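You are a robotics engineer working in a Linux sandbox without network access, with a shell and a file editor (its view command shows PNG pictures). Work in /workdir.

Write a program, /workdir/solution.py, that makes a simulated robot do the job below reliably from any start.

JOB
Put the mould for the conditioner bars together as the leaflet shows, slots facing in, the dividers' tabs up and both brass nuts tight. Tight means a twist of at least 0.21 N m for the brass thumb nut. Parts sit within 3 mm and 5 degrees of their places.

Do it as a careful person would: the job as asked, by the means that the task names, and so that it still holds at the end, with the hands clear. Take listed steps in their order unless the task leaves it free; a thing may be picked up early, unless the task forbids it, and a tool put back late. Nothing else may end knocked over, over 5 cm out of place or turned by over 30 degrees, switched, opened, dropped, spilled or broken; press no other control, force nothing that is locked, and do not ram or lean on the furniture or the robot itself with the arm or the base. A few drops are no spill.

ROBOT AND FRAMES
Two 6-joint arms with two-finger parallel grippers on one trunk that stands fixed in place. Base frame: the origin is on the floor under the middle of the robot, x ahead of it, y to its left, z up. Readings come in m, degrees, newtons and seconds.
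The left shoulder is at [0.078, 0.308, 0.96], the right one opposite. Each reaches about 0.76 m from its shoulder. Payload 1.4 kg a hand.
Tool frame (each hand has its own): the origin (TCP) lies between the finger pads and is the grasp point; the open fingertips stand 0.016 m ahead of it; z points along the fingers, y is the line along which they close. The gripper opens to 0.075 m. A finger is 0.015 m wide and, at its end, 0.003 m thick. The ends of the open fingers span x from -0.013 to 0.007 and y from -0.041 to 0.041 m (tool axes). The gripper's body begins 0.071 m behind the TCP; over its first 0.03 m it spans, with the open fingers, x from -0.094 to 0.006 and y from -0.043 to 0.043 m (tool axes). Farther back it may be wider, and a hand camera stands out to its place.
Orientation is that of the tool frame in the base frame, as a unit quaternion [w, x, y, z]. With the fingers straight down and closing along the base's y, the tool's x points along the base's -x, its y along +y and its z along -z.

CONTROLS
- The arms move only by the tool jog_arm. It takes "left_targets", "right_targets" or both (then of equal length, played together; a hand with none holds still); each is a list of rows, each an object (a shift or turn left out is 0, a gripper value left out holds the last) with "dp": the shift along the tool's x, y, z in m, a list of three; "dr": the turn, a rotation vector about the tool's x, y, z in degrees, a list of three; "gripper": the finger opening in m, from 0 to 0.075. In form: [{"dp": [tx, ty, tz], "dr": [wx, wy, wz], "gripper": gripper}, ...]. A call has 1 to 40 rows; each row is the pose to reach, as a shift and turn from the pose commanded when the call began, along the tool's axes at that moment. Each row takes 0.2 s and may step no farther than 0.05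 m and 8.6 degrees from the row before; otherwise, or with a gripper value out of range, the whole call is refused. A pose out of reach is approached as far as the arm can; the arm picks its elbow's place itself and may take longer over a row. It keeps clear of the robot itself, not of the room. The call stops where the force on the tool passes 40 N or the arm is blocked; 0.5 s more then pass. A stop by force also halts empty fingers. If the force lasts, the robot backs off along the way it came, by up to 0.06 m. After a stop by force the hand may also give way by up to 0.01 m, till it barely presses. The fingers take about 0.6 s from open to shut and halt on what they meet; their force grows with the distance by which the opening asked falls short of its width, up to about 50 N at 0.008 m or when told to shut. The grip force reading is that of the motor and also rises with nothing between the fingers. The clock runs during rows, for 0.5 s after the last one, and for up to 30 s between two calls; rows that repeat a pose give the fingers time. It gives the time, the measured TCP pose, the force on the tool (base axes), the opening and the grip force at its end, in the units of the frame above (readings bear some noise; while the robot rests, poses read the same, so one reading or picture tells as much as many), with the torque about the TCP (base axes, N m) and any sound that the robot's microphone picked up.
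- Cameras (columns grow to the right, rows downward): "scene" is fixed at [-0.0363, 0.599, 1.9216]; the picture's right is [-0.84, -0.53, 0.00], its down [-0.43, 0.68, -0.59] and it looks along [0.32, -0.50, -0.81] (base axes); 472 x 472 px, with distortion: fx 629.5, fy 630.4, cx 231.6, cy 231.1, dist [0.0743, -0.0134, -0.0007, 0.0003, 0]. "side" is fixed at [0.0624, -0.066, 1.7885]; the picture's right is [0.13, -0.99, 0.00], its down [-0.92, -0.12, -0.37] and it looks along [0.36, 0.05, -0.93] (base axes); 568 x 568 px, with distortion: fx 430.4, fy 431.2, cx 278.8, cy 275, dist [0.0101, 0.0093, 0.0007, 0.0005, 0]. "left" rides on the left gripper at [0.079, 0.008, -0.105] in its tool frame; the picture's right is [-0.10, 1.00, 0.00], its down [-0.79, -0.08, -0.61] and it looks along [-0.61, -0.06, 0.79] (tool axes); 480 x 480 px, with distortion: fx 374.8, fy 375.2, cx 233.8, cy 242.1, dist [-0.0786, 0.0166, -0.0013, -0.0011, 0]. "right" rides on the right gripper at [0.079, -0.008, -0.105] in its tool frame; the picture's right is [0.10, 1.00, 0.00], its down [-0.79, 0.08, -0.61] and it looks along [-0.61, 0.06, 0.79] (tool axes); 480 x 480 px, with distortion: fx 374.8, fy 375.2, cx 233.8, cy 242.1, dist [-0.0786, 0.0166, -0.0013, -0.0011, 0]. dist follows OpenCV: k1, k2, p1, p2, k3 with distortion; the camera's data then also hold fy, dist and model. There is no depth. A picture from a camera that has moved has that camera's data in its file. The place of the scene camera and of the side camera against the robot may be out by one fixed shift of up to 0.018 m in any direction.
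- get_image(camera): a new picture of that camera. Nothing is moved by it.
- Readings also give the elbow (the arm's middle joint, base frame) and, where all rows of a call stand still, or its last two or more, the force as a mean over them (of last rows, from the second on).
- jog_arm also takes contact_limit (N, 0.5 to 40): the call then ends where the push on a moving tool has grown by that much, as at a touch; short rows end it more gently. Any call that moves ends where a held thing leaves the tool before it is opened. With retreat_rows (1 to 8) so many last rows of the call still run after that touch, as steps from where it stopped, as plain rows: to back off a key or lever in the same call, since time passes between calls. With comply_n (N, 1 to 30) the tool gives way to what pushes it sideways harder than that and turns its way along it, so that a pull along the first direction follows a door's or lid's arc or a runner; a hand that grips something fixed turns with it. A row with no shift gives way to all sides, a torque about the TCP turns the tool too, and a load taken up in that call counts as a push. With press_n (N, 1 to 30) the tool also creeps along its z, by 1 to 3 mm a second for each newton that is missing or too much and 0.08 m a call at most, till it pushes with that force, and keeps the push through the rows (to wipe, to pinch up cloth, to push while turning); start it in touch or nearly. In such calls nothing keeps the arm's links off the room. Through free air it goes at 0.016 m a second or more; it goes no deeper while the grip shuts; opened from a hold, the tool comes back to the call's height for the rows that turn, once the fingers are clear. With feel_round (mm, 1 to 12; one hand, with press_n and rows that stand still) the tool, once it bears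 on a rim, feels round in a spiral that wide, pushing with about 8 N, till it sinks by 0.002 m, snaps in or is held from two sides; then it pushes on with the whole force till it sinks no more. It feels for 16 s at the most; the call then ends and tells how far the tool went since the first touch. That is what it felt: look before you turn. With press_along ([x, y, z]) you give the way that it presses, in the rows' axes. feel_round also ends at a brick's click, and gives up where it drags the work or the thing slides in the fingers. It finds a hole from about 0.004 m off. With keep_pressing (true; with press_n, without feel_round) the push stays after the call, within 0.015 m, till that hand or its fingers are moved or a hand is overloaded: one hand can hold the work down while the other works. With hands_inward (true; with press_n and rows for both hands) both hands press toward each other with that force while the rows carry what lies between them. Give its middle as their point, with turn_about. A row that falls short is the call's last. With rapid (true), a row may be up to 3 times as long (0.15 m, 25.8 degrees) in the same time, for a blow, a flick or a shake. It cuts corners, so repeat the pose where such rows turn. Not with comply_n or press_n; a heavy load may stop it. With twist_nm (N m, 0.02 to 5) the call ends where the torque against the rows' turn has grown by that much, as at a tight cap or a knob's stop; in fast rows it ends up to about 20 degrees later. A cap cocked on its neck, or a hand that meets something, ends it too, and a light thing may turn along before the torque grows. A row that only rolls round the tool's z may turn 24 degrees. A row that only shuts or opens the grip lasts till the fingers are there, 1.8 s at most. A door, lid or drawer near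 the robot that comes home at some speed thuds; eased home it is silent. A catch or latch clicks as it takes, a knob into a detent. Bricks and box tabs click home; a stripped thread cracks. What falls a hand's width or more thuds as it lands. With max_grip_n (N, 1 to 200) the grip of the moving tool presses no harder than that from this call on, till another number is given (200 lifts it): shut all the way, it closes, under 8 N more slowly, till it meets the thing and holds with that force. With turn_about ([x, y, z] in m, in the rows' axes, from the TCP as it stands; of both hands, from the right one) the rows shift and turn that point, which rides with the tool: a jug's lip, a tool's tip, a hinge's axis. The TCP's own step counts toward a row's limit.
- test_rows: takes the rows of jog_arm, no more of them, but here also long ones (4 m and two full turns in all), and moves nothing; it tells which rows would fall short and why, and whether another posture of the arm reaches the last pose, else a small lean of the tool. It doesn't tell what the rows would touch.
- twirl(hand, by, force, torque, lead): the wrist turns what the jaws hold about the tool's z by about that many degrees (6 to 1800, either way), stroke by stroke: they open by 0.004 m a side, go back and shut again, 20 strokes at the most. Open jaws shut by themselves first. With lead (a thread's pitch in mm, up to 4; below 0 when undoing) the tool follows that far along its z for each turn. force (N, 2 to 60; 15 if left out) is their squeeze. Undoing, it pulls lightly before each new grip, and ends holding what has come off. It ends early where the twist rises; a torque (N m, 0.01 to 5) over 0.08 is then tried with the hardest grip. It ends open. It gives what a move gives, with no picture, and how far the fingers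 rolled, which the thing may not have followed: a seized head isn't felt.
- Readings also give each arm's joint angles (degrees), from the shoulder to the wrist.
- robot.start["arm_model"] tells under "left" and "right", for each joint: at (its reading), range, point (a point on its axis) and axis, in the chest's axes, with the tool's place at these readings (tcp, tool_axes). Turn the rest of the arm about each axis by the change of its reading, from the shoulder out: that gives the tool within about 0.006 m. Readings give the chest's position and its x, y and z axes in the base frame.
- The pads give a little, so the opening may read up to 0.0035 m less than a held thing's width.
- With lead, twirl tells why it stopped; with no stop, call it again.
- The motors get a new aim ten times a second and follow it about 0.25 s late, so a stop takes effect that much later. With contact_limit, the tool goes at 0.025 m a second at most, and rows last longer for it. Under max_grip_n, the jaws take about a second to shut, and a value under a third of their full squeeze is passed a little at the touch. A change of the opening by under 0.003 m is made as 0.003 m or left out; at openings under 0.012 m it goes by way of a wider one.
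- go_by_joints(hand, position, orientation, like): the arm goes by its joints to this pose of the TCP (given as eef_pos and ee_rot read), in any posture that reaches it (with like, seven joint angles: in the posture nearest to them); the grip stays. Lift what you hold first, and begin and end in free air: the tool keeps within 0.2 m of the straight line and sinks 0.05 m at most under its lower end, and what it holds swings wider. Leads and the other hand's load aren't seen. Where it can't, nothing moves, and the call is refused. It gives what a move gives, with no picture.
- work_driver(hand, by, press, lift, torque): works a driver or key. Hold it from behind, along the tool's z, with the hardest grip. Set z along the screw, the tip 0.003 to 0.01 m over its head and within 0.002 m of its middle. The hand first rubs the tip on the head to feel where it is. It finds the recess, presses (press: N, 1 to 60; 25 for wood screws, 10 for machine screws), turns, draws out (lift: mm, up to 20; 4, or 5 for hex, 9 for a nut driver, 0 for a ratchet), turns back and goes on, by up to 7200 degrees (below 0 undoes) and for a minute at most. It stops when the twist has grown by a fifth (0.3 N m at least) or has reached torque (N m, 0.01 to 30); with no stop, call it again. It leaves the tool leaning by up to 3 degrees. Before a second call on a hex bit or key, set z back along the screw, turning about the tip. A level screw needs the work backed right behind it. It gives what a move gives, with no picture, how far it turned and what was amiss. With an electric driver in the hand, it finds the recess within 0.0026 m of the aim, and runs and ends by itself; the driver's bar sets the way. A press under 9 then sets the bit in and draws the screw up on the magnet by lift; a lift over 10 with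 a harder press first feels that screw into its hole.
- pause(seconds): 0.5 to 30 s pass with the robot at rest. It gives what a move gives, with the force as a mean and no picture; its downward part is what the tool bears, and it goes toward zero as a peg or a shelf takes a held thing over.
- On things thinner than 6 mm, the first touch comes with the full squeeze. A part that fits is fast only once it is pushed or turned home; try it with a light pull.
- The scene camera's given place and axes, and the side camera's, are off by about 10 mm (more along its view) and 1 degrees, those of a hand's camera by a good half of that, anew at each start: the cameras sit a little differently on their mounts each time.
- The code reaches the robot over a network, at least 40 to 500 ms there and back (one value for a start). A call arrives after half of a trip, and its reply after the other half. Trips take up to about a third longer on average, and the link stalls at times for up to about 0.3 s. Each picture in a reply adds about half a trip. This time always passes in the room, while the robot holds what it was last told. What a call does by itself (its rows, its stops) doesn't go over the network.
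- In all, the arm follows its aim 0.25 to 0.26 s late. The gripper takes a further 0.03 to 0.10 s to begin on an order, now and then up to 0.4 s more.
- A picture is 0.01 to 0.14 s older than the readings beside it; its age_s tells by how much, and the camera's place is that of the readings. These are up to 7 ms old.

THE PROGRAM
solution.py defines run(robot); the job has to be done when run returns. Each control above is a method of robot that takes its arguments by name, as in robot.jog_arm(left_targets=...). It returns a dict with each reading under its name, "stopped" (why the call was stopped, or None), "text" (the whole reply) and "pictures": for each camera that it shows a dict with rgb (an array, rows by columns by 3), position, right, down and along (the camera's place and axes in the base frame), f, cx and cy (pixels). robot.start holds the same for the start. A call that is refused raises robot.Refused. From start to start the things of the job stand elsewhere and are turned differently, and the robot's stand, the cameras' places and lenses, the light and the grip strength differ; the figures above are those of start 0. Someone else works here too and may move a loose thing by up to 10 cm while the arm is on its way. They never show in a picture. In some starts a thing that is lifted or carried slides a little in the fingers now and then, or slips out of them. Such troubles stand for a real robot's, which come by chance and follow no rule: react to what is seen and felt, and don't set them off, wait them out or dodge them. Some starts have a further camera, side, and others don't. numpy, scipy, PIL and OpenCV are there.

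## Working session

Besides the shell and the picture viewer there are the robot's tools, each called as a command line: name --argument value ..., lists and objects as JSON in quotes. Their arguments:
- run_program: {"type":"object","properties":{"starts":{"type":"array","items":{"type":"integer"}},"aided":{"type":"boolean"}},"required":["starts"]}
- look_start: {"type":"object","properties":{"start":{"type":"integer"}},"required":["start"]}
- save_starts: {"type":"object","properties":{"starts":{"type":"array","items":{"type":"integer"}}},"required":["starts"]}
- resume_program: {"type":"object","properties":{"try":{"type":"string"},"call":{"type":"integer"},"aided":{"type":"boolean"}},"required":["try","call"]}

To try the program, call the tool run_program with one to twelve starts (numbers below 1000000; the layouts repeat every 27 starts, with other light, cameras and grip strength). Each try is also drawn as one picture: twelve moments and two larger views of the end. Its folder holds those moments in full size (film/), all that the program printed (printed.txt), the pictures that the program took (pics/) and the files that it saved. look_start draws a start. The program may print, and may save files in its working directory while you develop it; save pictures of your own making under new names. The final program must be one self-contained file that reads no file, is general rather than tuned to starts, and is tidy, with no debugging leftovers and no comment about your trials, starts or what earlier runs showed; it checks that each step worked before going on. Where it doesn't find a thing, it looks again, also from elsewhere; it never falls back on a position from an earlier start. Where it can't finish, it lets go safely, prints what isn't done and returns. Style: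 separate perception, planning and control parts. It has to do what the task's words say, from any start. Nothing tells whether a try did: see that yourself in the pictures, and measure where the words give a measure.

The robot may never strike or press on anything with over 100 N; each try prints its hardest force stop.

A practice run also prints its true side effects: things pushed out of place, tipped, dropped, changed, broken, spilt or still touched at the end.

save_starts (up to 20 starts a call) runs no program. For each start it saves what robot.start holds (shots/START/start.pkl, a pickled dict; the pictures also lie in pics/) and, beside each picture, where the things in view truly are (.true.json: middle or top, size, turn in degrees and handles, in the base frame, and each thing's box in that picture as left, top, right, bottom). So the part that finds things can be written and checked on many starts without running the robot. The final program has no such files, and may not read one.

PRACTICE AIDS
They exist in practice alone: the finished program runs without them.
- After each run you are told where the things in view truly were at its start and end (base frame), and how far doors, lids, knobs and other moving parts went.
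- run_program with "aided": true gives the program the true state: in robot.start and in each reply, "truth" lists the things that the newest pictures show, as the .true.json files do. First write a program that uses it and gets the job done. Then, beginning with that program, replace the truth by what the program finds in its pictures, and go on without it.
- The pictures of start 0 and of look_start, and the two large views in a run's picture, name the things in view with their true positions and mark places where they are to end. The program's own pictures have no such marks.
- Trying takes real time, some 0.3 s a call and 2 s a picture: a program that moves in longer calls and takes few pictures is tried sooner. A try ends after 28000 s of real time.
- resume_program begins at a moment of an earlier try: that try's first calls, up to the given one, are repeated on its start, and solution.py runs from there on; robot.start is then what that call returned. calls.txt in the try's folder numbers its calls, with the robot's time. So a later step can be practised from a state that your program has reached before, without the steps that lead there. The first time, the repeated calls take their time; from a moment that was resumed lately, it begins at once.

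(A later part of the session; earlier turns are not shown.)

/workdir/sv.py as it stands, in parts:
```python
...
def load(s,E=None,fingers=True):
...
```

run_program --starts '[54,55,56,57,58,59,60,61,62,63,64,65]'

```text
start 54: the program ran to its end; ended at 1480 s after 659 calls; force stops 0; side effects: none; picture: runs/031_start54/film.png
truly, at the start (base frame, m): mould base middle [0.46, -0.151, 0.787], turned -167.0 degrees; slotted side middle [0.622, 0.123, 0.775], turned -91.0 degrees; end wall middle [0.572, -0.378, 0.771], turned -84.0 degrees; clamp bar middle [0.4, 0.267, 0.754], turned 50.0 degrees; slotted side middle [0.582, 0.182, 0.775], turned -84.0 degrees; end wall middle [0.58, -0.448, 0.771], turned -84.0 degrees; clamp bar middle [0.358, 0.014, 0.754], turned 75.0 degrees; pink divider middle [0.424, -0.354, 0.783], turned -84.0 degrees; pink divider middle [0.429, -0.404, 0.783], turned -84.0 degrees; pink divider middle [0.435, -0.454, 0.783], turned -84.0 degrees; pink divider middle [0.44, -0.504, 0.783], turned -84.0 degrees; pink divider middle [0.446, -0.553, 0.783], turned -84.0 degrees; brass thumb nut middle [0.511, 0.023, 0.758], turned 71.0 degrees; brass thumb nut middle [0.446, 0.071, 0.758], turned -125.0 degrees; parts board middle [0.495, -0.447, 0.751], turned -84.0 degrees; folded teal t-shirt middle [0.554, 0.546, 0.769], turned -89.0 degrees
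truly, at the end (base frame, m): mould base middle [0.465, -0.181, 0.787], turned 177.0 degrees; slotted side middle [0.463, -0.217, 0.787], turned 178.0 degrees; end wall middle [0.389, -0.178, 0.792], turned -3.0 degrees; clamp bar middle [0.565, -0.185, 0.815], turned -1.0 degrees; slotted side middle [0.466, -0.145, 0.787], turned -3.0 degrees; end wall middle [0.54, -0.185, 0.792], turned -3.0 degrees; clamp bar middle [0.362, -0.177, 0.815], turned 178.0 degrees; pink divider middle [0.416, -0.179, 0.804], turned -3.0 degrees; pink divider middle [0.464, -0.181, 0.804], turned -3.0 degrees; pink divider middle [0.512, -0.184, 0.804], turned -3.0 degrees; pink divider middle [0.44, -0.18, 0.804], turned -2.0 degrees; pink divider middle [0.488, -0.183, 0.804], turned -3.0 degrees; brass thumb nut middle [0.566, -0.186, 0.835], turned 81.0 degrees; brass thumb nut middle [0.363, -0.177, 0.835], turned -94.0 degrees; parts board middle [0.495, -0.448, 0.751], turned -84.0 degrees; folded teal t-shirt middle [0.554, 0.546, 0.769], turned -89.0 degrees
Trying again: the end wall won't go into its place.
Trying again: the end wall won't go into its place.
The mould is assembled.

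start 55: the program ran to its end; ended at 1176 s after 520 calls; force stops 0; side effects: none; picture: runs/031_start55/film.png
truly, at the start (base frame, m): mould base middle [0.462, -0.118, 0.787], turned 32.0 degrees; slotted side middle [0.539, 0.145, 0.775], turned -75.0 degrees; end wall middle [0.525, -0.385, 0.771], turned -97.0 degrees; clamp bar middle [0.388, 0.042, 0.757], turned 93.0 degrees; slotted side middle [0.47, 0.223, 0.775], turned -83.0 degrees; end wall middle [0.516, -0.455, 0.771], turned -97.0 degrees; clamp bar middle [0.346, 0.132, 0.757], turned 107.0 degrees; pink divider middle [0.386, -0.327, 0.783], turned -97.0 degrees; pink divider middle [0.38, -0.377, 0.783], turned -97.0 degrees; pink divider middle [0.373, -0.427, 0.783], turned -97.0 degrees; pink divider middle [0.367, -0.476, 0.783], turned -97.0 degrees; pink divider middle [0.361, -0.526, 0.783], turned -97.0 degrees; brass thumb nut middle [0.469, 0.067, 0.758], turned 112.0 degrees; brass thumb nut middle [0.292, 0.235, 0.758], turned -64.0 degrees; folded teal t-shirt middle [0.504, 0.596, 0.769], turned -89.0 degrees; folded grey t-shirt middle [0.521, 0.601, 0.749], turned -91.0 degrees
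truly, at the end (base frame, m): mould base middle [0.404, -0.134, 0.787], turned 49.0 degrees; slotted side middle [0.431, -0.158, 0.787], turned -131.0 degrees; end wall middle [0.353, -0.191, 0.792], turned -131.0 degrees; clamp bar middle [0.336, -0.211, 0.815], turned 48.0 degrees; slotted side middle [0.376, -0.11, 0.787], turned 49.0 degrees; end wall middle [0.453, -0.078, 0.792], turned -131.0 degrees; clamp bar middle [0.47, -0.058, 0.815], turned 49.0 degrees; pink divider middle [0.387, -0.152, 0.804], turned -131.0 degrees; pink divider middle [0.419, -0.116, 0.804], turned -131.0 degrees; pink divider middle [0.371, -0.17, 0.804], turned -131.0 degrees; pink divider middle [0.403, -0.134, 0.804], turned -131.0 degrees; pink divider middle [0.435, -0.099, 0.804], turned -131.0 degrees; brass thumb nut middle [0.337, -0.211, 0.835], turned 131.0 degrees; brass thumb nut middle [0.471, -0.057, 0.835], turned -115.0 degrees; parts board middle [0.433, -0.434, 0.751], turned -97.0 degrees; folded teal t-shirt middle [0.504, 0.596, 0.769], turned -89.0 degrees
The mould is assembled.

start 56: the program ran to its end; ended at 1411 s after 600 calls; force stops 0; side effects: none; picture: runs/031_start56/film.png
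truly, at the start (base frame, m): mould base middle [0.548, -0.14, 0.787], turned -4.0 degrees; slotted side middle [0.686, 0.086, 0.775], turned 96.0 degrees; end wall middle [0.647, -0.391, 0.771], turned -97.0 degrees; clamp bar middle [0.407, 0.301, 0.749], turned -61.0 degrees; slotted side middle [0.575, 0.226, 0.775], turned 91.0 degrees; end wall middle [0.639, -0.461, 0.771], turned -97.0 degrees; clamp bar middle [0.494, 0.183, 0.757], turned -87.0 degrees; pink divider middle [0.508, -0.334, 0.783], turned -97.0 degrees; pink divider middle [0.502, -0.384, 0.783], turned -97.0 degrees; pink divider middle [0.496, -0.434, 0.783], turned -97.0 degrees; pink divider middle [0.49, -0.483, 0.783], turned -97.0 degrees; pink divider middle [0.484, -0.533, 0.783], turned -97.0 degrees; brass thumb nut middle [0.637, 0.069, 0.758], turned 137.0 degrees; brass thumb nut middle [0.51, 0.121, 0.758], turned 91.0 degrees; parts board middle [0.556, -0.441, 0.751], turned -97.0 degrees; folded teal t-shirt middle [0.604, 0.596, 0.769], turned -89.0 degrees
truly, at the end (base frame, m): mould base middle [0.483, -0.148, 0.787], turned -83.0 degrees; slotted side middle [0.519, -0.143, 0.787], turned -83.0 degrees; end wall middle [0.473, -0.073, 0.792], turned -82.0 degrees; clamp bar middle [0.496, -0.248, 0.815], turned 98.0 degrees; slotted side middle [0.447, -0.152, 0.787], turned 97.0 degrees; end wall middle [0.492, -0.222, 0.792], turned -82.0 degrees; clamp bar middle [0.47, -0.048, 0.815], turned -81.0 degrees; pink divider middle [0.489, -0.195, 0.804], turned -82.0 degrees; pink divider middle [0.482, -0.148, 0.804], turned -82.0 degrees; pink divider middle [0.476, -0.1, 0.804], turned -82.0 degrees; pink divider middle [0.486, -0.171, 0.804], turned -82.0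 degrees; pink divider middle [0.479, -0.124, 0.804], turned -82.0 degrees; brass thumb nut middle [0.496, -0.249, 0.835], turned 119.0 degrees; brass thumb nut middle [0.47, -0.047, 0.835], turned 139.0 degrees; parts board middle [0.555, -0.441, 0.751], turned -97.0 degrees; folded teal t-shirt middle [0.604, 0.596, 0.769], turned -89.0 degrees
The mould is assembled.

start 57: the program ran to its end; ended at 1663 s after 621 calls; force stops 0; side effects: none; picture: runs/031_start57/film.png
truly, at the start (base frame, m): mould base middle [0.598, -0.169, 0.787], turned -102.0 degrees; slotted side middle [0.663, 0.175, 0.775], turned -86.0 degrees; end wall middle [0.636, -0.413, 0.771], turned -87.0 degrees; clamp bar middle [0.418, 0.031, 0.754], turned 100.0 degrees; slotted side middle [0.598, 0.17, 0.775], turned -86.0 degrees; end wall middle [0.639, -0.483, 0.771], turned -87.0 degrees; clamp bar middle [0.47, 0.134, 0.757], turned 90.0 degrees; pink divider middle [0.489, -0.379, 0.783], turned -87.0 degrees; pink divider middle [0.491, -0.429, 0.783], turned -87.0 degrees; pink divider middle [0.494, -0.479, 0.783], turned -87.0 degrees; pink divider middle [0.496, -0.529, 0.783], turned -87.0 degrees; pink divider middle [0.498, -0.579, 0.783], turned -87.0 degrees; brass thumb nut middle [0.555, 0.257, 0.758], turned -98.0 degrees; brass thumb nut middle [0.738, 0.219, 0.75], turned 21.0 degrees; parts board middle [0.554, -0.477, 0.751], turned -87.0 degrees; folded teal t-shirt middle [0.604, 0.546, 0.769], turned -89.0 degrees
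truly, at the end (base frame, m): mould base middle [0.494, -0.156, 0.787], turned -70.0 degrees; slotted side middle [0.461, -0.169, 0.787], turned 110.0 degrees; end wall middle [0.52, -0.227, 0.792], turned -69.0 degrees; clamp bar middle [0.529, -0.252, 0.816], turned 111.0 degrees; slotted side middle [0.528, -0.144, 0.787], turned -70.0 degrees; end wall middle [0.468, -0.086, 0.792], turned -70.0 degrees; clamp bar middle [0.459, -0.06, 0.815], turned 110.0 degrees; pink divider middle [0.494, -0.156, 0.804], turned -69.0 degrees; pink divider middle [0.477, -0.112, 0.804], turned -69.0 degrees; pink divider middle [0.511, -0.201, 0.804], turned -69.0 degrees; pink divider middle [0.502, -0.179, 0.804], turned -69.0 degrees; pink divider middle [0.486, -0.134, 0.804], turned -70.0 degrees; brass thumb nut middle [0.459, -0.061, 0.835], turned -121.0 degrees; brass thumb nut middle [0.702, -0.422, 0.762], turned 30.0 degrees; parts board middle [0.563, -0.485, 0.751], turned -89.0 degrees; folded teal t-shirt middle [0.604, 0.546, 0.769], turned -89.0 degrees
Trying again: the right arm was stopped.
Trying again: the nut wasn't gripped squarely.
Trying again: the nut can't be taken where it is.
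Trying again: the nut can't be taken where it is.
Trying again: the nut can't be taken where it is.
Trying again: the nut can't be taken where it is.
Trying again: the nut can't be taken where it is.
Trying again: the nut can't be taken where it is.
Trying again: the nut can't be taken where it is.
Trying again: the nut can't be taken where it is.
Trying again: the nut can't be taken where it is.
Trying again: the nut can't be taken where it is.
Trying again: the nut can't be taken where it is.
Giving up: the nut can't be taken where it is.
Not done: 1 x nut not in place.

start 58: the program ran to its end; ended at 1599 s after 645 calls; force stops 0; side effects: none; picture: runs/031_start58/film.png
truly, at the start (base frame, m): mould base middle [0.618, -0.085, 0.787], turned 167.0 degrees; slotted side middle [0.738, 0.255, 0.775], turned -81.0 degrees; end wall middle [0.664, -0.37, 0.771], turned -95.0 degrees; clamp bar middle [0.437, 0.313, 0.754], turned 13.0 degrees; slotted side middle [0.662, 0.167, 0.775], turned -95.0 degrees; end wall middle [0.658, -0.44, 0.771], turned -95.0 degrees; clamp bar middle [0.563, 0.186, 0.757], turned -81.0 degrees; pink divider middle [0.523, -0.317, 0.783], turned -95.0 degrees; pink divider middle [0.519, -0.367, 0.783], turned -95.0 degrees; pink divider middle [0.514, -0.416, 0.783], turned -95.0 degrees; pink divider middle [0.509, -0.466, 0.783], turned -95.0 degrees; pink divider middle [0.505, -0.516, 0.783], turned -95.0 degrees; brass thumb nut middle [0.452, 0.213, 0.758], turned 38.0 degrees; brass thumb nut middle [0.464, 0.096, 0.758], turned 7.0 degrees; parts board middle [0.574, -0.422, 0.751], turned -95.0 degrees
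truly, at the end (base frame, m): mould base middle [0.456, -0.088, 0.787], turned 141.0 degrees; slotted side middle [0.433, -0.116, 0.787], turned 141.0 degrees; end wall middle [0.398, -0.04, 0.792], turned -39.0 degrees; clamp bar middle [0.377, -0.023, 0.815], turned -39.0 degrees; slotted side middle [0.479, -0.06, 0.787], turned -40.0 degrees; end wall middle [0.515, -0.136, 0.792], turned -39.0 degrees; clamp bar middle [0.535, -0.153, 0.815], turned -39.0 degrees; pink divider middle [0.419, -0.058, 0.804], turned -39.0 degrees; pink divider middle [0.456, -0.089, 0.804], turned -39.0 degrees; pink divider middle [0.493, -0.119, 0.804], turned -39.0 degrees; pink divider middle [0.438, -0.073, 0.804], turned -39.0 degrees; pink divider middle [0.474, -0.103, 0.804], turned -39.0 degrees; brass thumb nut middle [0.377, -0.024, 0.835], turned -10.0 degrees; brass thumb nut middle [0.535, -0.153, 0.835], turned 24.0 degrees; parts board middle [0.573, -0.423, 0.751], turned -95.0 degrees; folded teal t-shirt middle [0.653, 0.596, 0.769], turned -89.0 degrees
Trying again: the clamp bar slipped out of the fingers.
The mould is assembled.

start 59: the program ran to its end; ended at 1660 s after 674 calls; force stops 0; side effects: none; picture: runs/031_start59/film.png
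truly, at the start (base frame, m): mould base middle [0.462, -0.054, 0.787], turned -158.0 degrees; slotted side middle [0.651, 0.083, 0.774], turned 79.0 degrees; end wall middle [0.565, -0.267, 0.771], turned -81.0 degrees; clamp bar middle [0.404, 0.308, 0.757], turned -83.0 degrees; slotted side middle [0.527, 0.323, 0.775], turned -98.0 degrees; end wall middle [0.576, -0.336, 0.771], turned -81.0 degrees; clamp bar middle [0.366, 0.224, 0.754], turned 111.0 degrees; pink divider middle [0.416, -0.25, 0.783], turned -81.0 degrees; pink divider middle [0.424, -0.299, 0.783], turned -81.0 degrees; pink divider middle [0.432, -0.349, 0.783], turned -81.0 degrees; pink divider middle [0.44, -0.398, 0.783], turned -81.0 degrees; pink divider middle [0.447, -0.447, 0.783], turned -81.0 degrees; brass thumb nut middle [0.523, 0.158, 0.758], turned -61.0 degrees; brass thumb nut middle [0.453, 0.265, 0.758], turned -131.0 degrees; parts board middle [0.485, 0.228, 0.744], turned -83.0 degrees; parts board middle [0.491, -0.339, 0.751], turned -81.0 degrees
truly, at the end (base frame, m): mould base middle [0.437, -0.055, 0.787], turned -123.0 degrees; slotted side middle [0.467, -0.075, 0.787], turned -123.0 degrees; end wall middle [0.395, -0.117, 0.792], turned -124.0 degrees; clamp bar middle [0.493, 0.031, 0.815], turned -122.0 degrees; slotted side middle [0.407, -0.035, 0.787], turned 57.0 degrees; end wall middle [0.478, 0.008, 0.792], turned -124.0 degrees; clamp bar middle [0.381, -0.14, 0.815], turned 57.0 degrees; pink divider middle [0.45, -0.034, 0.804], turned -123.0 degrees; pink divider middle [0.424, -0.075, 0.804], turned -123.0 degrees; pink divider middle [0.41, -0.095, 0.804], turned -123.0 degrees; pink divider middle [0.436, -0.055, 0.804], turned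 -123.0 degrees; pink divider middle [0.463, -0.015, 0.804], turned -124.0 degrees; brass thumb nut middle [0.381, -0.14, 0.835], turned -27.0 degrees; brass thumb nut middle [0.493, 0.03, 0.835], turned -127.0 degrees; parts board middle [0.491, -0.337, 0.751], turned -81.0 degrees; folded teal t-shirt middle [0.554, 0.646, 0.769], turned -89.0 degrees
Trying again: the right arm was stopped.
Trying again: the right arm was stopped.
Trying again: the divider doesn't sit in its place.
Trying again: the divider doesn't sit in its place.
Trying again: the divider doesn't sit in its place.
Trying again: the right arm was stopped.
Trying again: the right arm was stopped.
The mould is assembled.

start 60: the program ran to its end; ended at 1607 s after 662 calls; force stops 0; side effects: none; picture: runs/031_start60/film.png
truly, at the start (base frame, m): mould base middle [0.556, -0.164, 0.787], turned -93.0 degrees; slotted side middle [0.651, 0.173, 0.775], turned 102.0 degrees; end wall middle [0.601, -0.427, 0.771], turned -92.0 degrees; clamp bar middle [0.423, 0.257, 0.757], turned 83.0 degrees; slotted side middle [0.548, 0.136, 0.775], turned -90.0 degrees; end wall middle [0.599, -0.497, 0.771], turned -92.0 degrees; clamp bar middle [0.348, 0.172, 0.754], turned -59.0 degrees; pink divider middle [0.457, -0.383, 0.783], turned -92.0 degrees; pink divider middle [0.455, -0.433, 0.783], turned -92.0 degrees; pink divider middle [0.454, -0.483, 0.783], turned -92.0 degrees; pink divider middle [0.453, -0.533, 0.783], turned -92.0 degrees; pink divider middle [0.451, -0.583, 0.783], turned -92.0 degrees; brass thumb nut middle [0.467, 0.033, 0.758], turned -88.0 degrees; brass thumb nut middle [0.474, 0.181, 0.758], turned 118.0 degrees; parts board middle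 [0.498, 0.136, 0.744], turned -90.0 degrees; parts board middle [0.514, -0.484, 0.751], turned -92.0 degrees
truly, at the end (base frame, m): mould base middle [0.504, -0.15, 0.787], turned -70.0 degrees; slotted side middle [0.47, -0.163, 0.787], turned 110.0 degrees; end wall middle [0.53, -0.221, 0.792], turned -70.0 degrees; clamp bar middle [0.539, -0.246, 0.815], turned 111.0 degrees; slotted side middle [0.538, -0.138, 0.787], turned -70.0 degrees; end wall middle [0.478, -0.08, 0.792], turned -70.0 degrees; clamp bar middle [0.468, -0.054, 0.815], turned 111.0 degrees; pink divider middle [0.504, -0.15, 0.804], turned -70.0 degrees; pink divider middle [0.487, -0.106, 0.804], turned -70.0 degrees; pink divider middle [0.52, -0.195, 0.804], turned -70.0 degrees; pink divider middle [0.495, -0.128, 0.804], turned -70.0 degrees; pink divider middle [0.512, -0.173, 0.804], turned 110.0 degrees; brass thumb nut middle [0.468, -0.055, 0.835], turned -25.0 degrees; brass thumb nut middle [0.539, -0.246, 0.835], turned -168.0 degrees; parts board middle [0.514, -0.485, 0.751], turned -91.0 degrees; folded teal t-shirt middle [0.553, 0.546, 0.769], turned -89.0 degrees
Trying again: the divider slipped out of the fingers.
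Trying again: the divider wasn't gripped squarely.
Trying again: the divider wasn't gripped squarely.
Trying again: the divider wasn't gripped squarely.
Trying again: the divider wasn't gripped squarely.
Trying again: the divider wasn't gripped squarely.
Trying again: the divider wasn't gripped squarely.
Trying again: the divider didn't stay where it was put.
The mould is assembled.

start 61: the program ran to its end; ended at 1824 s after 774 calls; force stops 0; side effects: none; picture: runs/031_start61/film.png
truly, at the start (base frame, m): mould base middle [0.611, -0.108, 0.787], turned -154.0 degrees; slotted side middle [0.708, 0.183, 0.775], turned -89.0 degrees; end wall middle [0.695, -0.366, 0.771], turned -96.0 degrees; clamp bar middle [0.451, 0.281, 0.754], turned 92.0 degrees; slotted side middle [0.651, 0.164, 0.775], turned 79.0 degrees; end wall middle [0.687, -0.435, 0.771], turned -96.0 degrees; clamp bar middle [0.563, 0.303, 0.754], turned -155.0 degrees; pink divider middle [0.555, -0.31, 0.783], turned -96.0 degrees; pink divider middle [0.55, -0.36, 0.783], turned -96.0 degrees; pink divider middle [0.544, -0.41, 0.783], turned -96.0 degrees; pink divider middle [0.539, -0.46, 0.783], turned -96.0 degrees; pink divider middle [0.533, -0.509, 0.783], turned -96.0 degrees; brass thumb nut middle [0.528, 0.159, 0.758], turned -63.0 degrees; brass thumb nut middle [0.748, 0.118, 0.758], turned 50.0 degrees; parts board middle [0.593, 0.18, 0.744], turned -89.0 degrees; parts board middle [0.604, -0.416, 0.751], turned -96.0 degrees
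truly, at the end (base frame, m): mould base middle [0.5, -0.139, 0.787], turned 92.0 degrees; slotted side middle [0.536, -0.137, 0.787], turned -88.0 degrees; end wall middle [0.497, -0.063, 0.792], turned -88.0 degrees; clamp bar middle [0.495, -0.037, 0.815], turned 92.0 degrees; slotted side middle [0.464, -0.14, 0.787], turned 92.0 degrees; end wall middle [0.503, -0.214, 0.792], turned -88.0 degrees; clamp bar middle [0.504, -0.24, 0.816], turned -88.0 degrees; pink divider middle [0.501, -0.186, 0.804], turned -88.0 degrees; pink divider middle [0.501, -0.162, 0.804], turned -88.0 degrees; pink divider middle [0.5, -0.138, 0.804], turned -88.0 degrees; pink divider middle [0.498, -0.09, 0.804], turned -88.0 degrees; pink divider middle [0.499, -0.114, 0.804], turned -88.0 degrees; brass thumb nut middle [0.496, -0.037, 0.835], turned -51.0 degrees; brass thumb nut middle [0.769, 0.123, 0.75], turned 37.0 degrees; parts board middle [0.601, -0.423, 0.751], turned -96.0 degrees; folded teal t-shirt middle [0.654, 0.596, 0.769], turned -89.0 degrees
Trying again: the divider has moved.
Trying again: the divider has moved.
Trying again: the clamp bar isn't where it was.
Trying again: the nut can't be taken where it is.
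Trying again: the nut can't be taken where it is.
Trying again: the nut can't be taken where it is.
Trying again: the nut can't be taken where it is.
Trying again: the nut can't be taken where it is.
Trying again: the nut can't be taken where it is.
Trying again: the nut can't be taken where it is.
Trying again: the nut can't be taken where it is.
Trying again: the nut can't be taken where it is.
Trying again: the nut can't be taken where it is.
Trying again: the nut can't be taken where it is.
Trying again: the nut can't be taken where it is.
Trying again: the nut can't be taken where it is.
Giving up: the nut can't be taken where it is.
Not done: 1 x nut not in place.

start 62: the program ran to its end; ended at 1439 s after 674 calls; force stops 0; side effects: none; picture: runs/031_start62/film.png
truly, at the start (base frame, m): mould base middle [0.562, -0.072, 0.787], turned 23.0 degrees; slotted side middle [0.664, 0.336, 0.775], turned -87.0 degrees; end wall middle [0.644, -0.347, 0.771], turned -96.0 degrees; clamp bar middle [0.415, 0.367, 0.754], turned 48.0 degrees; slotted side middle [0.607, 0.233, 0.775], turned 86.0 degrees; end wall middle [0.637, -0.417, 0.771], turned -96.0 degrees; clamp bar middle [0.515, 0.248, 0.757], turned -5.0 degrees; pink divider middle [0.504, -0.293, 0.783], turned -96.0 degrees; pink divider middle [0.499, -0.343, 0.783], turned -96.0 degrees; pink divider middle [0.494, -0.393, 0.783], turned -96.0 degrees; pink divider middle [0.489, -0.442, 0.783], turned -96.0 degrees; pink divider middle [0.484, -0.492, 0.783], turned -96.0 degrees; brass thumb nut middle [0.446, 0.238, 0.758], turned -12.0 degrees; brass thumb nut middle [0.386, 0.108, 0.753], turned -24.0 degrees; parts board middle [0.554, -0.398, 0.751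], turned -96.0 degrees; parts board middle [0.548, 0.247, 0.744], turned -92.0 degrees
truly, at the end (base frame, m): mould base middle [0.481, -0.032, 0.787], turned 83.0 degrees; slotted side middle [0.517, -0.036, 0.787], turned -97.0 degrees; end wall middle [0.473, -0.107, 0.792], turned -96.0 degrees; clamp bar middle [0.493, 0.07, 0.815], turned 84.0 degrees; slotted side middle [0.445, -0.028, 0.787], turned 84.0 degrees; end wall middle [0.49, 0.043, 0.792], turned -97.0 degrees; clamp bar middle [0.47, -0.133, 0.815], turned 84.0 degrees; pink divider middle [0.478, -0.056, 0.804], turned -97.0 degrees; pink divider middle [0.475, -0.08, 0.804], turned -96.0 degrees; pink divider middle [0.481, -0.032, 0.804], turned -97.0 degrees; pink divider middle [0.486, 0.015, 0.804], turned -97.0 degrees; pink divider middle [0.484, -0.008, 0.804], turned -96.0 degrees; brass thumb nut middle [0.493, 0.069, 0.835], turned -8.0 degrees; brass thumb nut middle [0.47, -0.133, 0.835], turned 15.0 degrees; parts board middle [0.554, -0.399, 0.751], turned -96.0 degrees; folded teal t-shirt middle [0.604, 0.646, 0.769], turned -89.0 degrees
Trying again: the side has slid in the fingers.
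Trying again: the side won't go into its place.
The mould is assembled.

start 63: the program ran to its end; ended at 1221 s after 547 calls; force stops 0; side effects: none; picture: runs/031_start63/film.png
truly, at the start (base frame, m): mould base middle [0.554, -0.221, 0.787], turned 167.0 degrees; slotted side middle [0.666, 0.134, 0.775], turned -85.0 degrees; end wall middle [0.637, -0.507, 0.771], turned -96.0 degrees; clamp bar middle [0.39, 0.204, 0.754], turned 132.0 degrees; slotted side middle [0.592, 0.175, 0.775], turned 100.0 degrees; end wall middle [0.63, -0.577, 0.771], turned -96.0 degrees; clamp bar middle [0.48, 0.131, 0.757], turned -85.0 degrees; pink divider middle [0.497, -0.453, 0.783], turned -96.0 degrees; pink divider middle [0.492, -0.502, 0.783], turned -96.0 degrees; pink divider middle [0.487, -0.552, 0.783], turned -96.0 degrees; pink divider middle [0.482, -0.602, 0.783], turned -96.0 degrees; pink divider middle [0.477, -0.652, 0.783], turned -96.0 degrees; brass thumb nut middle [0.472, 0.062, 0.758], turned -67.0 degrees; brass thumb nut middle [0.483, 0.185, 0.758], turned -4.0 degrees; folded teal t-shirt middle [0.604, 0.496, 0.769], turned -89.0 degrees; folded grey t-shirt middle [0.621, 0.501, 0.749], turned -91.0 degrees
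truly, at the end (base frame, m): mould base middle [0.501, -0.2, 0.787], turned 107.0 degrees; slotted side middle [0.536, -0.19, 0.787], turned -73.0 degrees; end wall middle [0.48, -0.128, 0.792], turned -73.0 degrees; clamp bar middle [0.531, -0.298, 0.815], turned 107.0 degrees; slotted side middle [0.467, -0.21, 0.787], turned 107.0 degrees; end wall middle [0.523, -0.272, 0.792], turned -73.0 degrees; clamp bar middle [0.473, -0.102, 0.815], turned -73.0 degrees; pink divider middle [0.494, -0.177, 0.804], turned -73.0 degrees; pink divider middle [0.508, -0.223, 0.804], turned -74.0 degrees; pink divider middle [0.487, -0.154, 0.804], turned -73.0 degrees; pink divider middle [0.501, -0.2, 0.804], turned -74.0 degrees; pink divider middle [0.515, -0.246, 0.804], turned -74.0 degrees; brass thumb nut middle [0.472, -0.103, 0.835], turned -35.0 degrees; brass thumb nut middle [0.531, -0.298, 0.835], turned 73.0 degrees; parts board middle [0.547, -0.558, 0.751], turned -96.0 degrees; folded teal t-shirt middle [0.604, 0.496, 0.769], turned -89.0 degrees
The mould is assembled.

start 64: the program ran to its end; ended at 1535 s after 702 calls; force stops 0; side effects: none; picture: runs/031_start64/film.png
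truly, at the start (base frame, m): mould base middle [0.61, -0.068, 0.787], turned 134.0 degrees; slotted side middle [0.702, 0.221, 0.775], turned -91.0 degrees; end wall middle [0.657, -0.299, 0.771], turned -87.0 degrees; clamp bar middle [0.508, 0.374, 0.754], turned 89.0 degrees; slotted side middle [0.621, 0.237, 0.775], turned 87.0 degrees; end wall middle [0.66, -0.369, 0.771], turned -87.0 degrees; clamp bar middle [0.478, 0.267, 0.757], turned 82.0 degrees; pink divider middle [0.51, -0.266, 0.783], turned -87.0 degrees; pink divider middle [0.512, -0.316, 0.783], turned -87.0 degrees; pink divider middle [0.515, -0.366, 0.783], turned -87.0 degrees; pink divider middle [0.517, -0.416, 0.783], turned -87.0 degrees; pink divider middle [0.519, -0.466, 0.783], turned -87.0 degrees; brass thumb nut middle [0.414, 0.18, 0.754], turned -95.0 degrees; brass thumb nut middle [0.52, 0.104, 0.758], turned 79.0 degrees; parts board middle [0.574, -0.363, 0.751], turned -87.0 degrees; parts board middle [0.587, 0.222, 0.744], turned -91.0 degrees
truly, at the end (base frame, m): mould base middle [0.491, -0.081, 0.787], turned 84.0 degrees; slotted side middle [0.527, -0.085, 0.787], turned -96.0 degrees; end wall middle [0.5, -0.006, 0.792], turned -96.0 degrees; clamp bar middle [0.48, -0.183, 0.815], turned 84.0 degrees; slotted side middle [0.455, -0.078, 0.787], turned 84.0 degrees; end wall middle [0.484, -0.156, 0.792], turned -96.0 degrees; clamp bar middle [0.502, 0.021, 0.815], turned 86.0 degrees; pink divider middle [0.494, -0.058, 0.804], turned -96.0 degrees; pink divider middle [0.489, -0.105, 0.804], turned -96.0 degrees; pink divider middle [0.486, -0.129, 0.804], turned -96.0 degrees; pink divider middle [0.492, -0.081, 0.804], turned -96.0 degrees;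 pink divider middle [0.497, -0.034, 0.804], turned -96.0 degrees; brass thumb nut middle [0.48, -0.183, 0.835], turned -88.0 degrees; brass thumb nut middle [0.502, 0.02, 0.835], turned 117.0 degrees; parts board middle [0.574, -0.363, 0.751], turned -88.0 degrees; folded teal t-shirt middle [0.654, 0.646, 0.769], turned -89.0 degrees
Trying again: the divider slipped out of the fingers.
Trying again: the clamp bar slipped out of the fingers.
The mould is assembled.

start 65: the program ran to its end; ended at 1362 s after 496 calls; force stops 0; side effects: none; picture: runs/031_start65/film.png
truly, at the start (base frame, m): mould base middle [0.52, -0.077, 0.787], turned 141.0 degrees; slotted side middle [0.588, 0.207, 0.775], turned -94.0 degrees; end wall middle [0.592, -0.302, 0.771], turned -88.0 degrees; clamp bar middle [0.452, 0.324, 0.757], turned -42.0 degrees; slotted side middle [0.523, 0.212, 0.775], turned -94.0 degrees; end wall middle [0.595, -0.372, 0.771], turned -88.0 degrees; clamp bar middle [0.405, 0.236, 0.757], turned -94.0 degrees; pink divider middle [0.446, -0.268, 0.783], turned -88.0 degrees; pink divider middle [0.448, -0.318, 0.783], turned -88.0 degrees; pink divider middle [0.45, -0.368, 0.783], turned -88.0 degrees; pink divider middle [0.451, -0.418, 0.783], turned -88.0 degrees; pink divider middle [0.453, -0.468, 0.783], turned -88.0 degrees; brass thumb nut middle [0.359, 0.096, 0.758], turned -110.0 degrees; brass thumb nut middle [0.474, 0.13, 0.758], turned 164.0 degrees; parts board middle [0.51, -0.366, 0.751], turned -88.0 degrees; parts board middle [0.473, 0.215, 0.744], turned -94.0 degrees
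truly, at the end (base frame, m): mould base middle [0.475, -0.085, 0.787], turned 131.0 degrees; slotted side middle [0.447, -0.109, 0.787], turned 131.0 degrees; end wall middle [0.426, -0.028, 0.792], turned -49.0 degrees; clamp bar middle [0.408, -0.007, 0.815], turned -49.0 degrees; slotted side middle [0.501, -0.061, 0.787], turned -49.0 degrees; end wall middle [0.524, -0.143, 0.792], turned -49.0 degrees; clamp bar middle [0.542, -0.163, 0.815], turned 130.0 degrees; pink divider middle [0.474, -0.085, 0.804], turned -49.0 degrees; pink divider middle [0.443, -0.049, 0.804], turned -49.0 degrees; pink divider middle [0.505, -0.121, 0.804], turned -49.0 degrees; pink divider middle [0.458, -0.067, 0.804], turned -49.0 degrees; pink divider middle [0.49, -0.103, 0.804], turned -49.0 degrees; brass thumb nut middle [0.541, -0.162, 0.835], turned -121.0 degrees; brass thumb nut middle [0.408, -0.008, 0.835], turned 178.0 degrees; parts board middle [0.509, -0.365, 0.751], turned -88.0 degrees; folded teal t-shirt middle [0.554, 0.646, 0.769], turned -89.0 degrees
Trying again: the fingers don't get round the nut.
Trying again: the right arm was stopped.
The mould is assembled.
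```

```bash
cd /workdir; ls runs/031_start57 runs/031_start57/pics | head -20; ls runs/031_start57/pics | tail -5; tail -3 runs/031_start57/calls.txt; ls runs/031_start61/pics | wc -l
```

```text
runs/031_start57:
calls.txt
film
film.png
pics
printed.txt
solution.py

runs/031_start57/pics:
000_left.json
000_left.png
000_right.json
000_right.png
000_scene.json
000_scene.png
000_side.json
000_side.png
003_left.json
003_left.png
006_left.json
676_right.png
678_right.json
678_right.png
680_right.json
680_right.png
619 1648.8 s jog_arm
620 1649.2 s get_image
621 1662.4 s jog_arm
446
```

View /workdir/runs/031_start57/film.png

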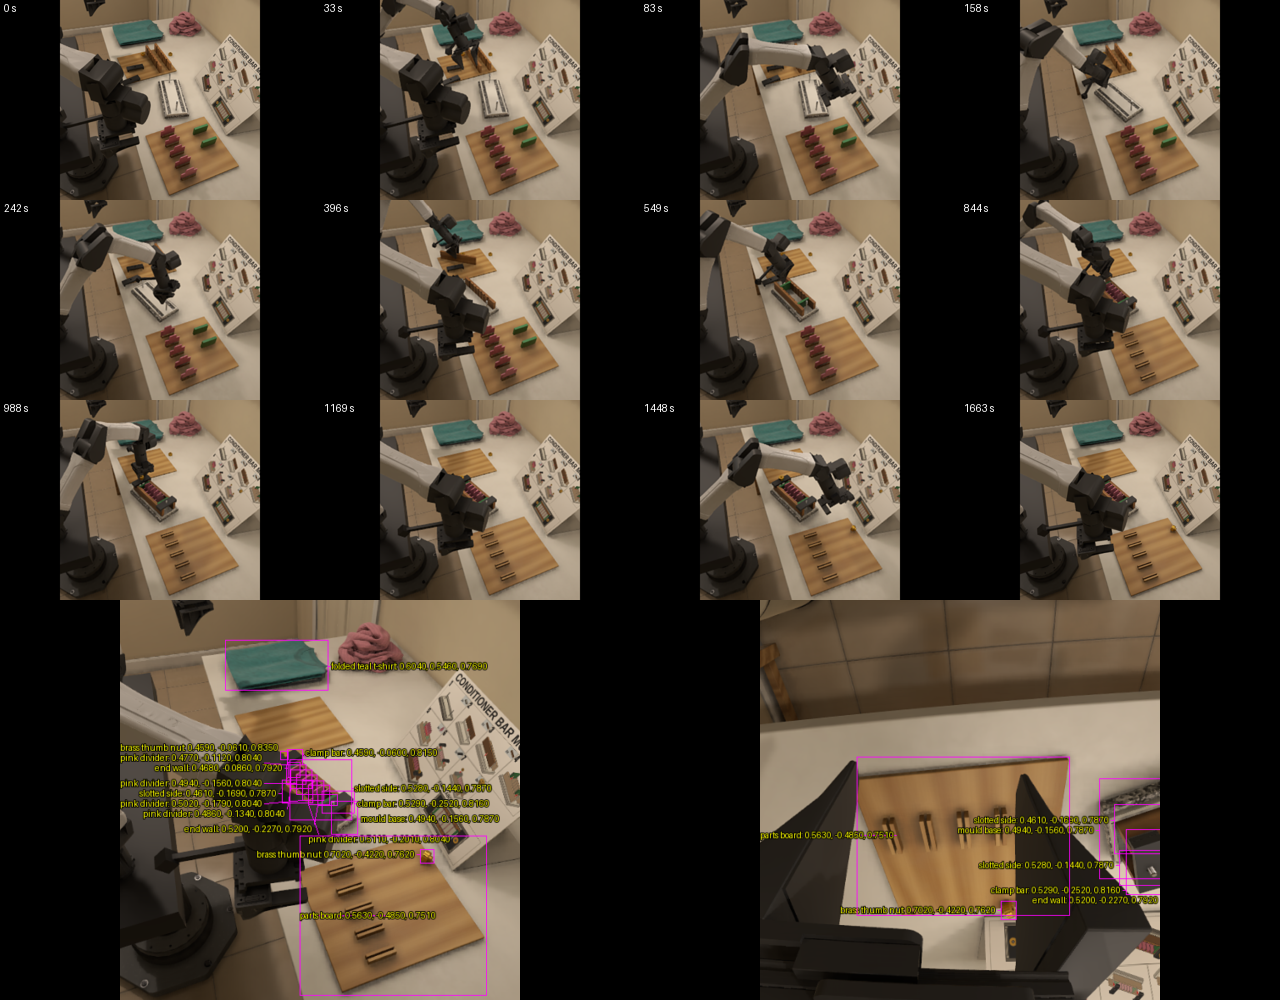

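```bash
cd /workdir; cat > sheet.py <<'E'
import sys,glob,cv2,json,numpy as np
run,a,b=sys.argv[1],int(sys.argv[2]),int(sys.argv[3]);S=int(sys.argv[4]) if len(sys.argv)>4 else 240;out=sys.argv[5] if len(sys.argv)>5 else 'v/a.png'
fs=[f for f in sorted(glob.glob(f'runs/{run}/pics/*.png'),key=lambda f:int(f.split('/')[-1].split('_')[0])) if a<=int(f.split('/')[-1].split('_')[0])<=b]
ims=[]
for f in fs:
    im=cv2.resize(cv2.imread(f),(S,S),interpolation=cv2.INTER_AREA);j=json.load(open(f[:-3]+'json'))
    cv2.putText(im,f.split('/')[-1][:5]+' %.2f %.2f %.2f'%tuple(j['position']),(2,12),0,.4,(0,255,255),1);ims.append(im)
n=1440//S
while len(ims)%n: ims.append(0*ims[0])
cv2.imwrite(out,np.vstack([np.hstack(ims[i:i+n]) for i in range(0,len(ims),n)]))
E
ls runs/031_start57/pics/*.png | sed 's/.*\///;s/.png//' | tail -75 | tr '\n' ' '; echo; ls runs/031_start61/pics/*.png | sed 's/.*\///;s/.png//' | tail -75 | tr '\n' ' '; python3 sheet.py 031_start57 505 590 240
```

```text
418_left 421_left 424_left 432_left 434_left 439_left 441_left 443_left 451_left 456_left 458_left 461_left 469_left 473_right 483_right 494_right 520_right 533_right 537_left 542_left 544_left 549_left 552_right 563_right 565_right 571_right 573_right 582_right 584_right 586_right 588_right 590_right 592_right 594_right 596_right 598_right 600_right 603_right 605_right 607_right 609_right 611_right 613_right 615_right 617_right 619_right 621_right 624_right 626_right 628_right 630_right 632_right 634_right 636_right 638_right 640_right 642_right 644_right 647_right 649_right 651_right 653_right 655_right 657_right 659_right 661_right 663_right 665_right 667_right 670_right 672_right 674_right 676_right 678_right 680_right 
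586_right 590_right 592_right 594_right 596_right 602_right 605_left 614_left 616_left 618_left 622_left 628_left 630_left 634_left 647_left 649_left 650_left 658_left 661_right 671_right 681_right 702_right 723_right 726_left 728_left 730_left 732_left 734_left 736_left 738_left 740_left 743_left 745_left 747_left 749_left 751_left 753_left 755_left 757_left 759_left 761_left 763_left 765_left 768_left 770_left 772_left 774_left 776_left 778_left 780_left 782_left 784_left 786_left 788_left 790_left 793_left 795_left 797_left 799_left 801_left 803_left 805_left 807_left 809_left 811_left 813_left 815_left 817_left 820_left 822_left 824_left 826_left 828_left 830_left 832_left 
```

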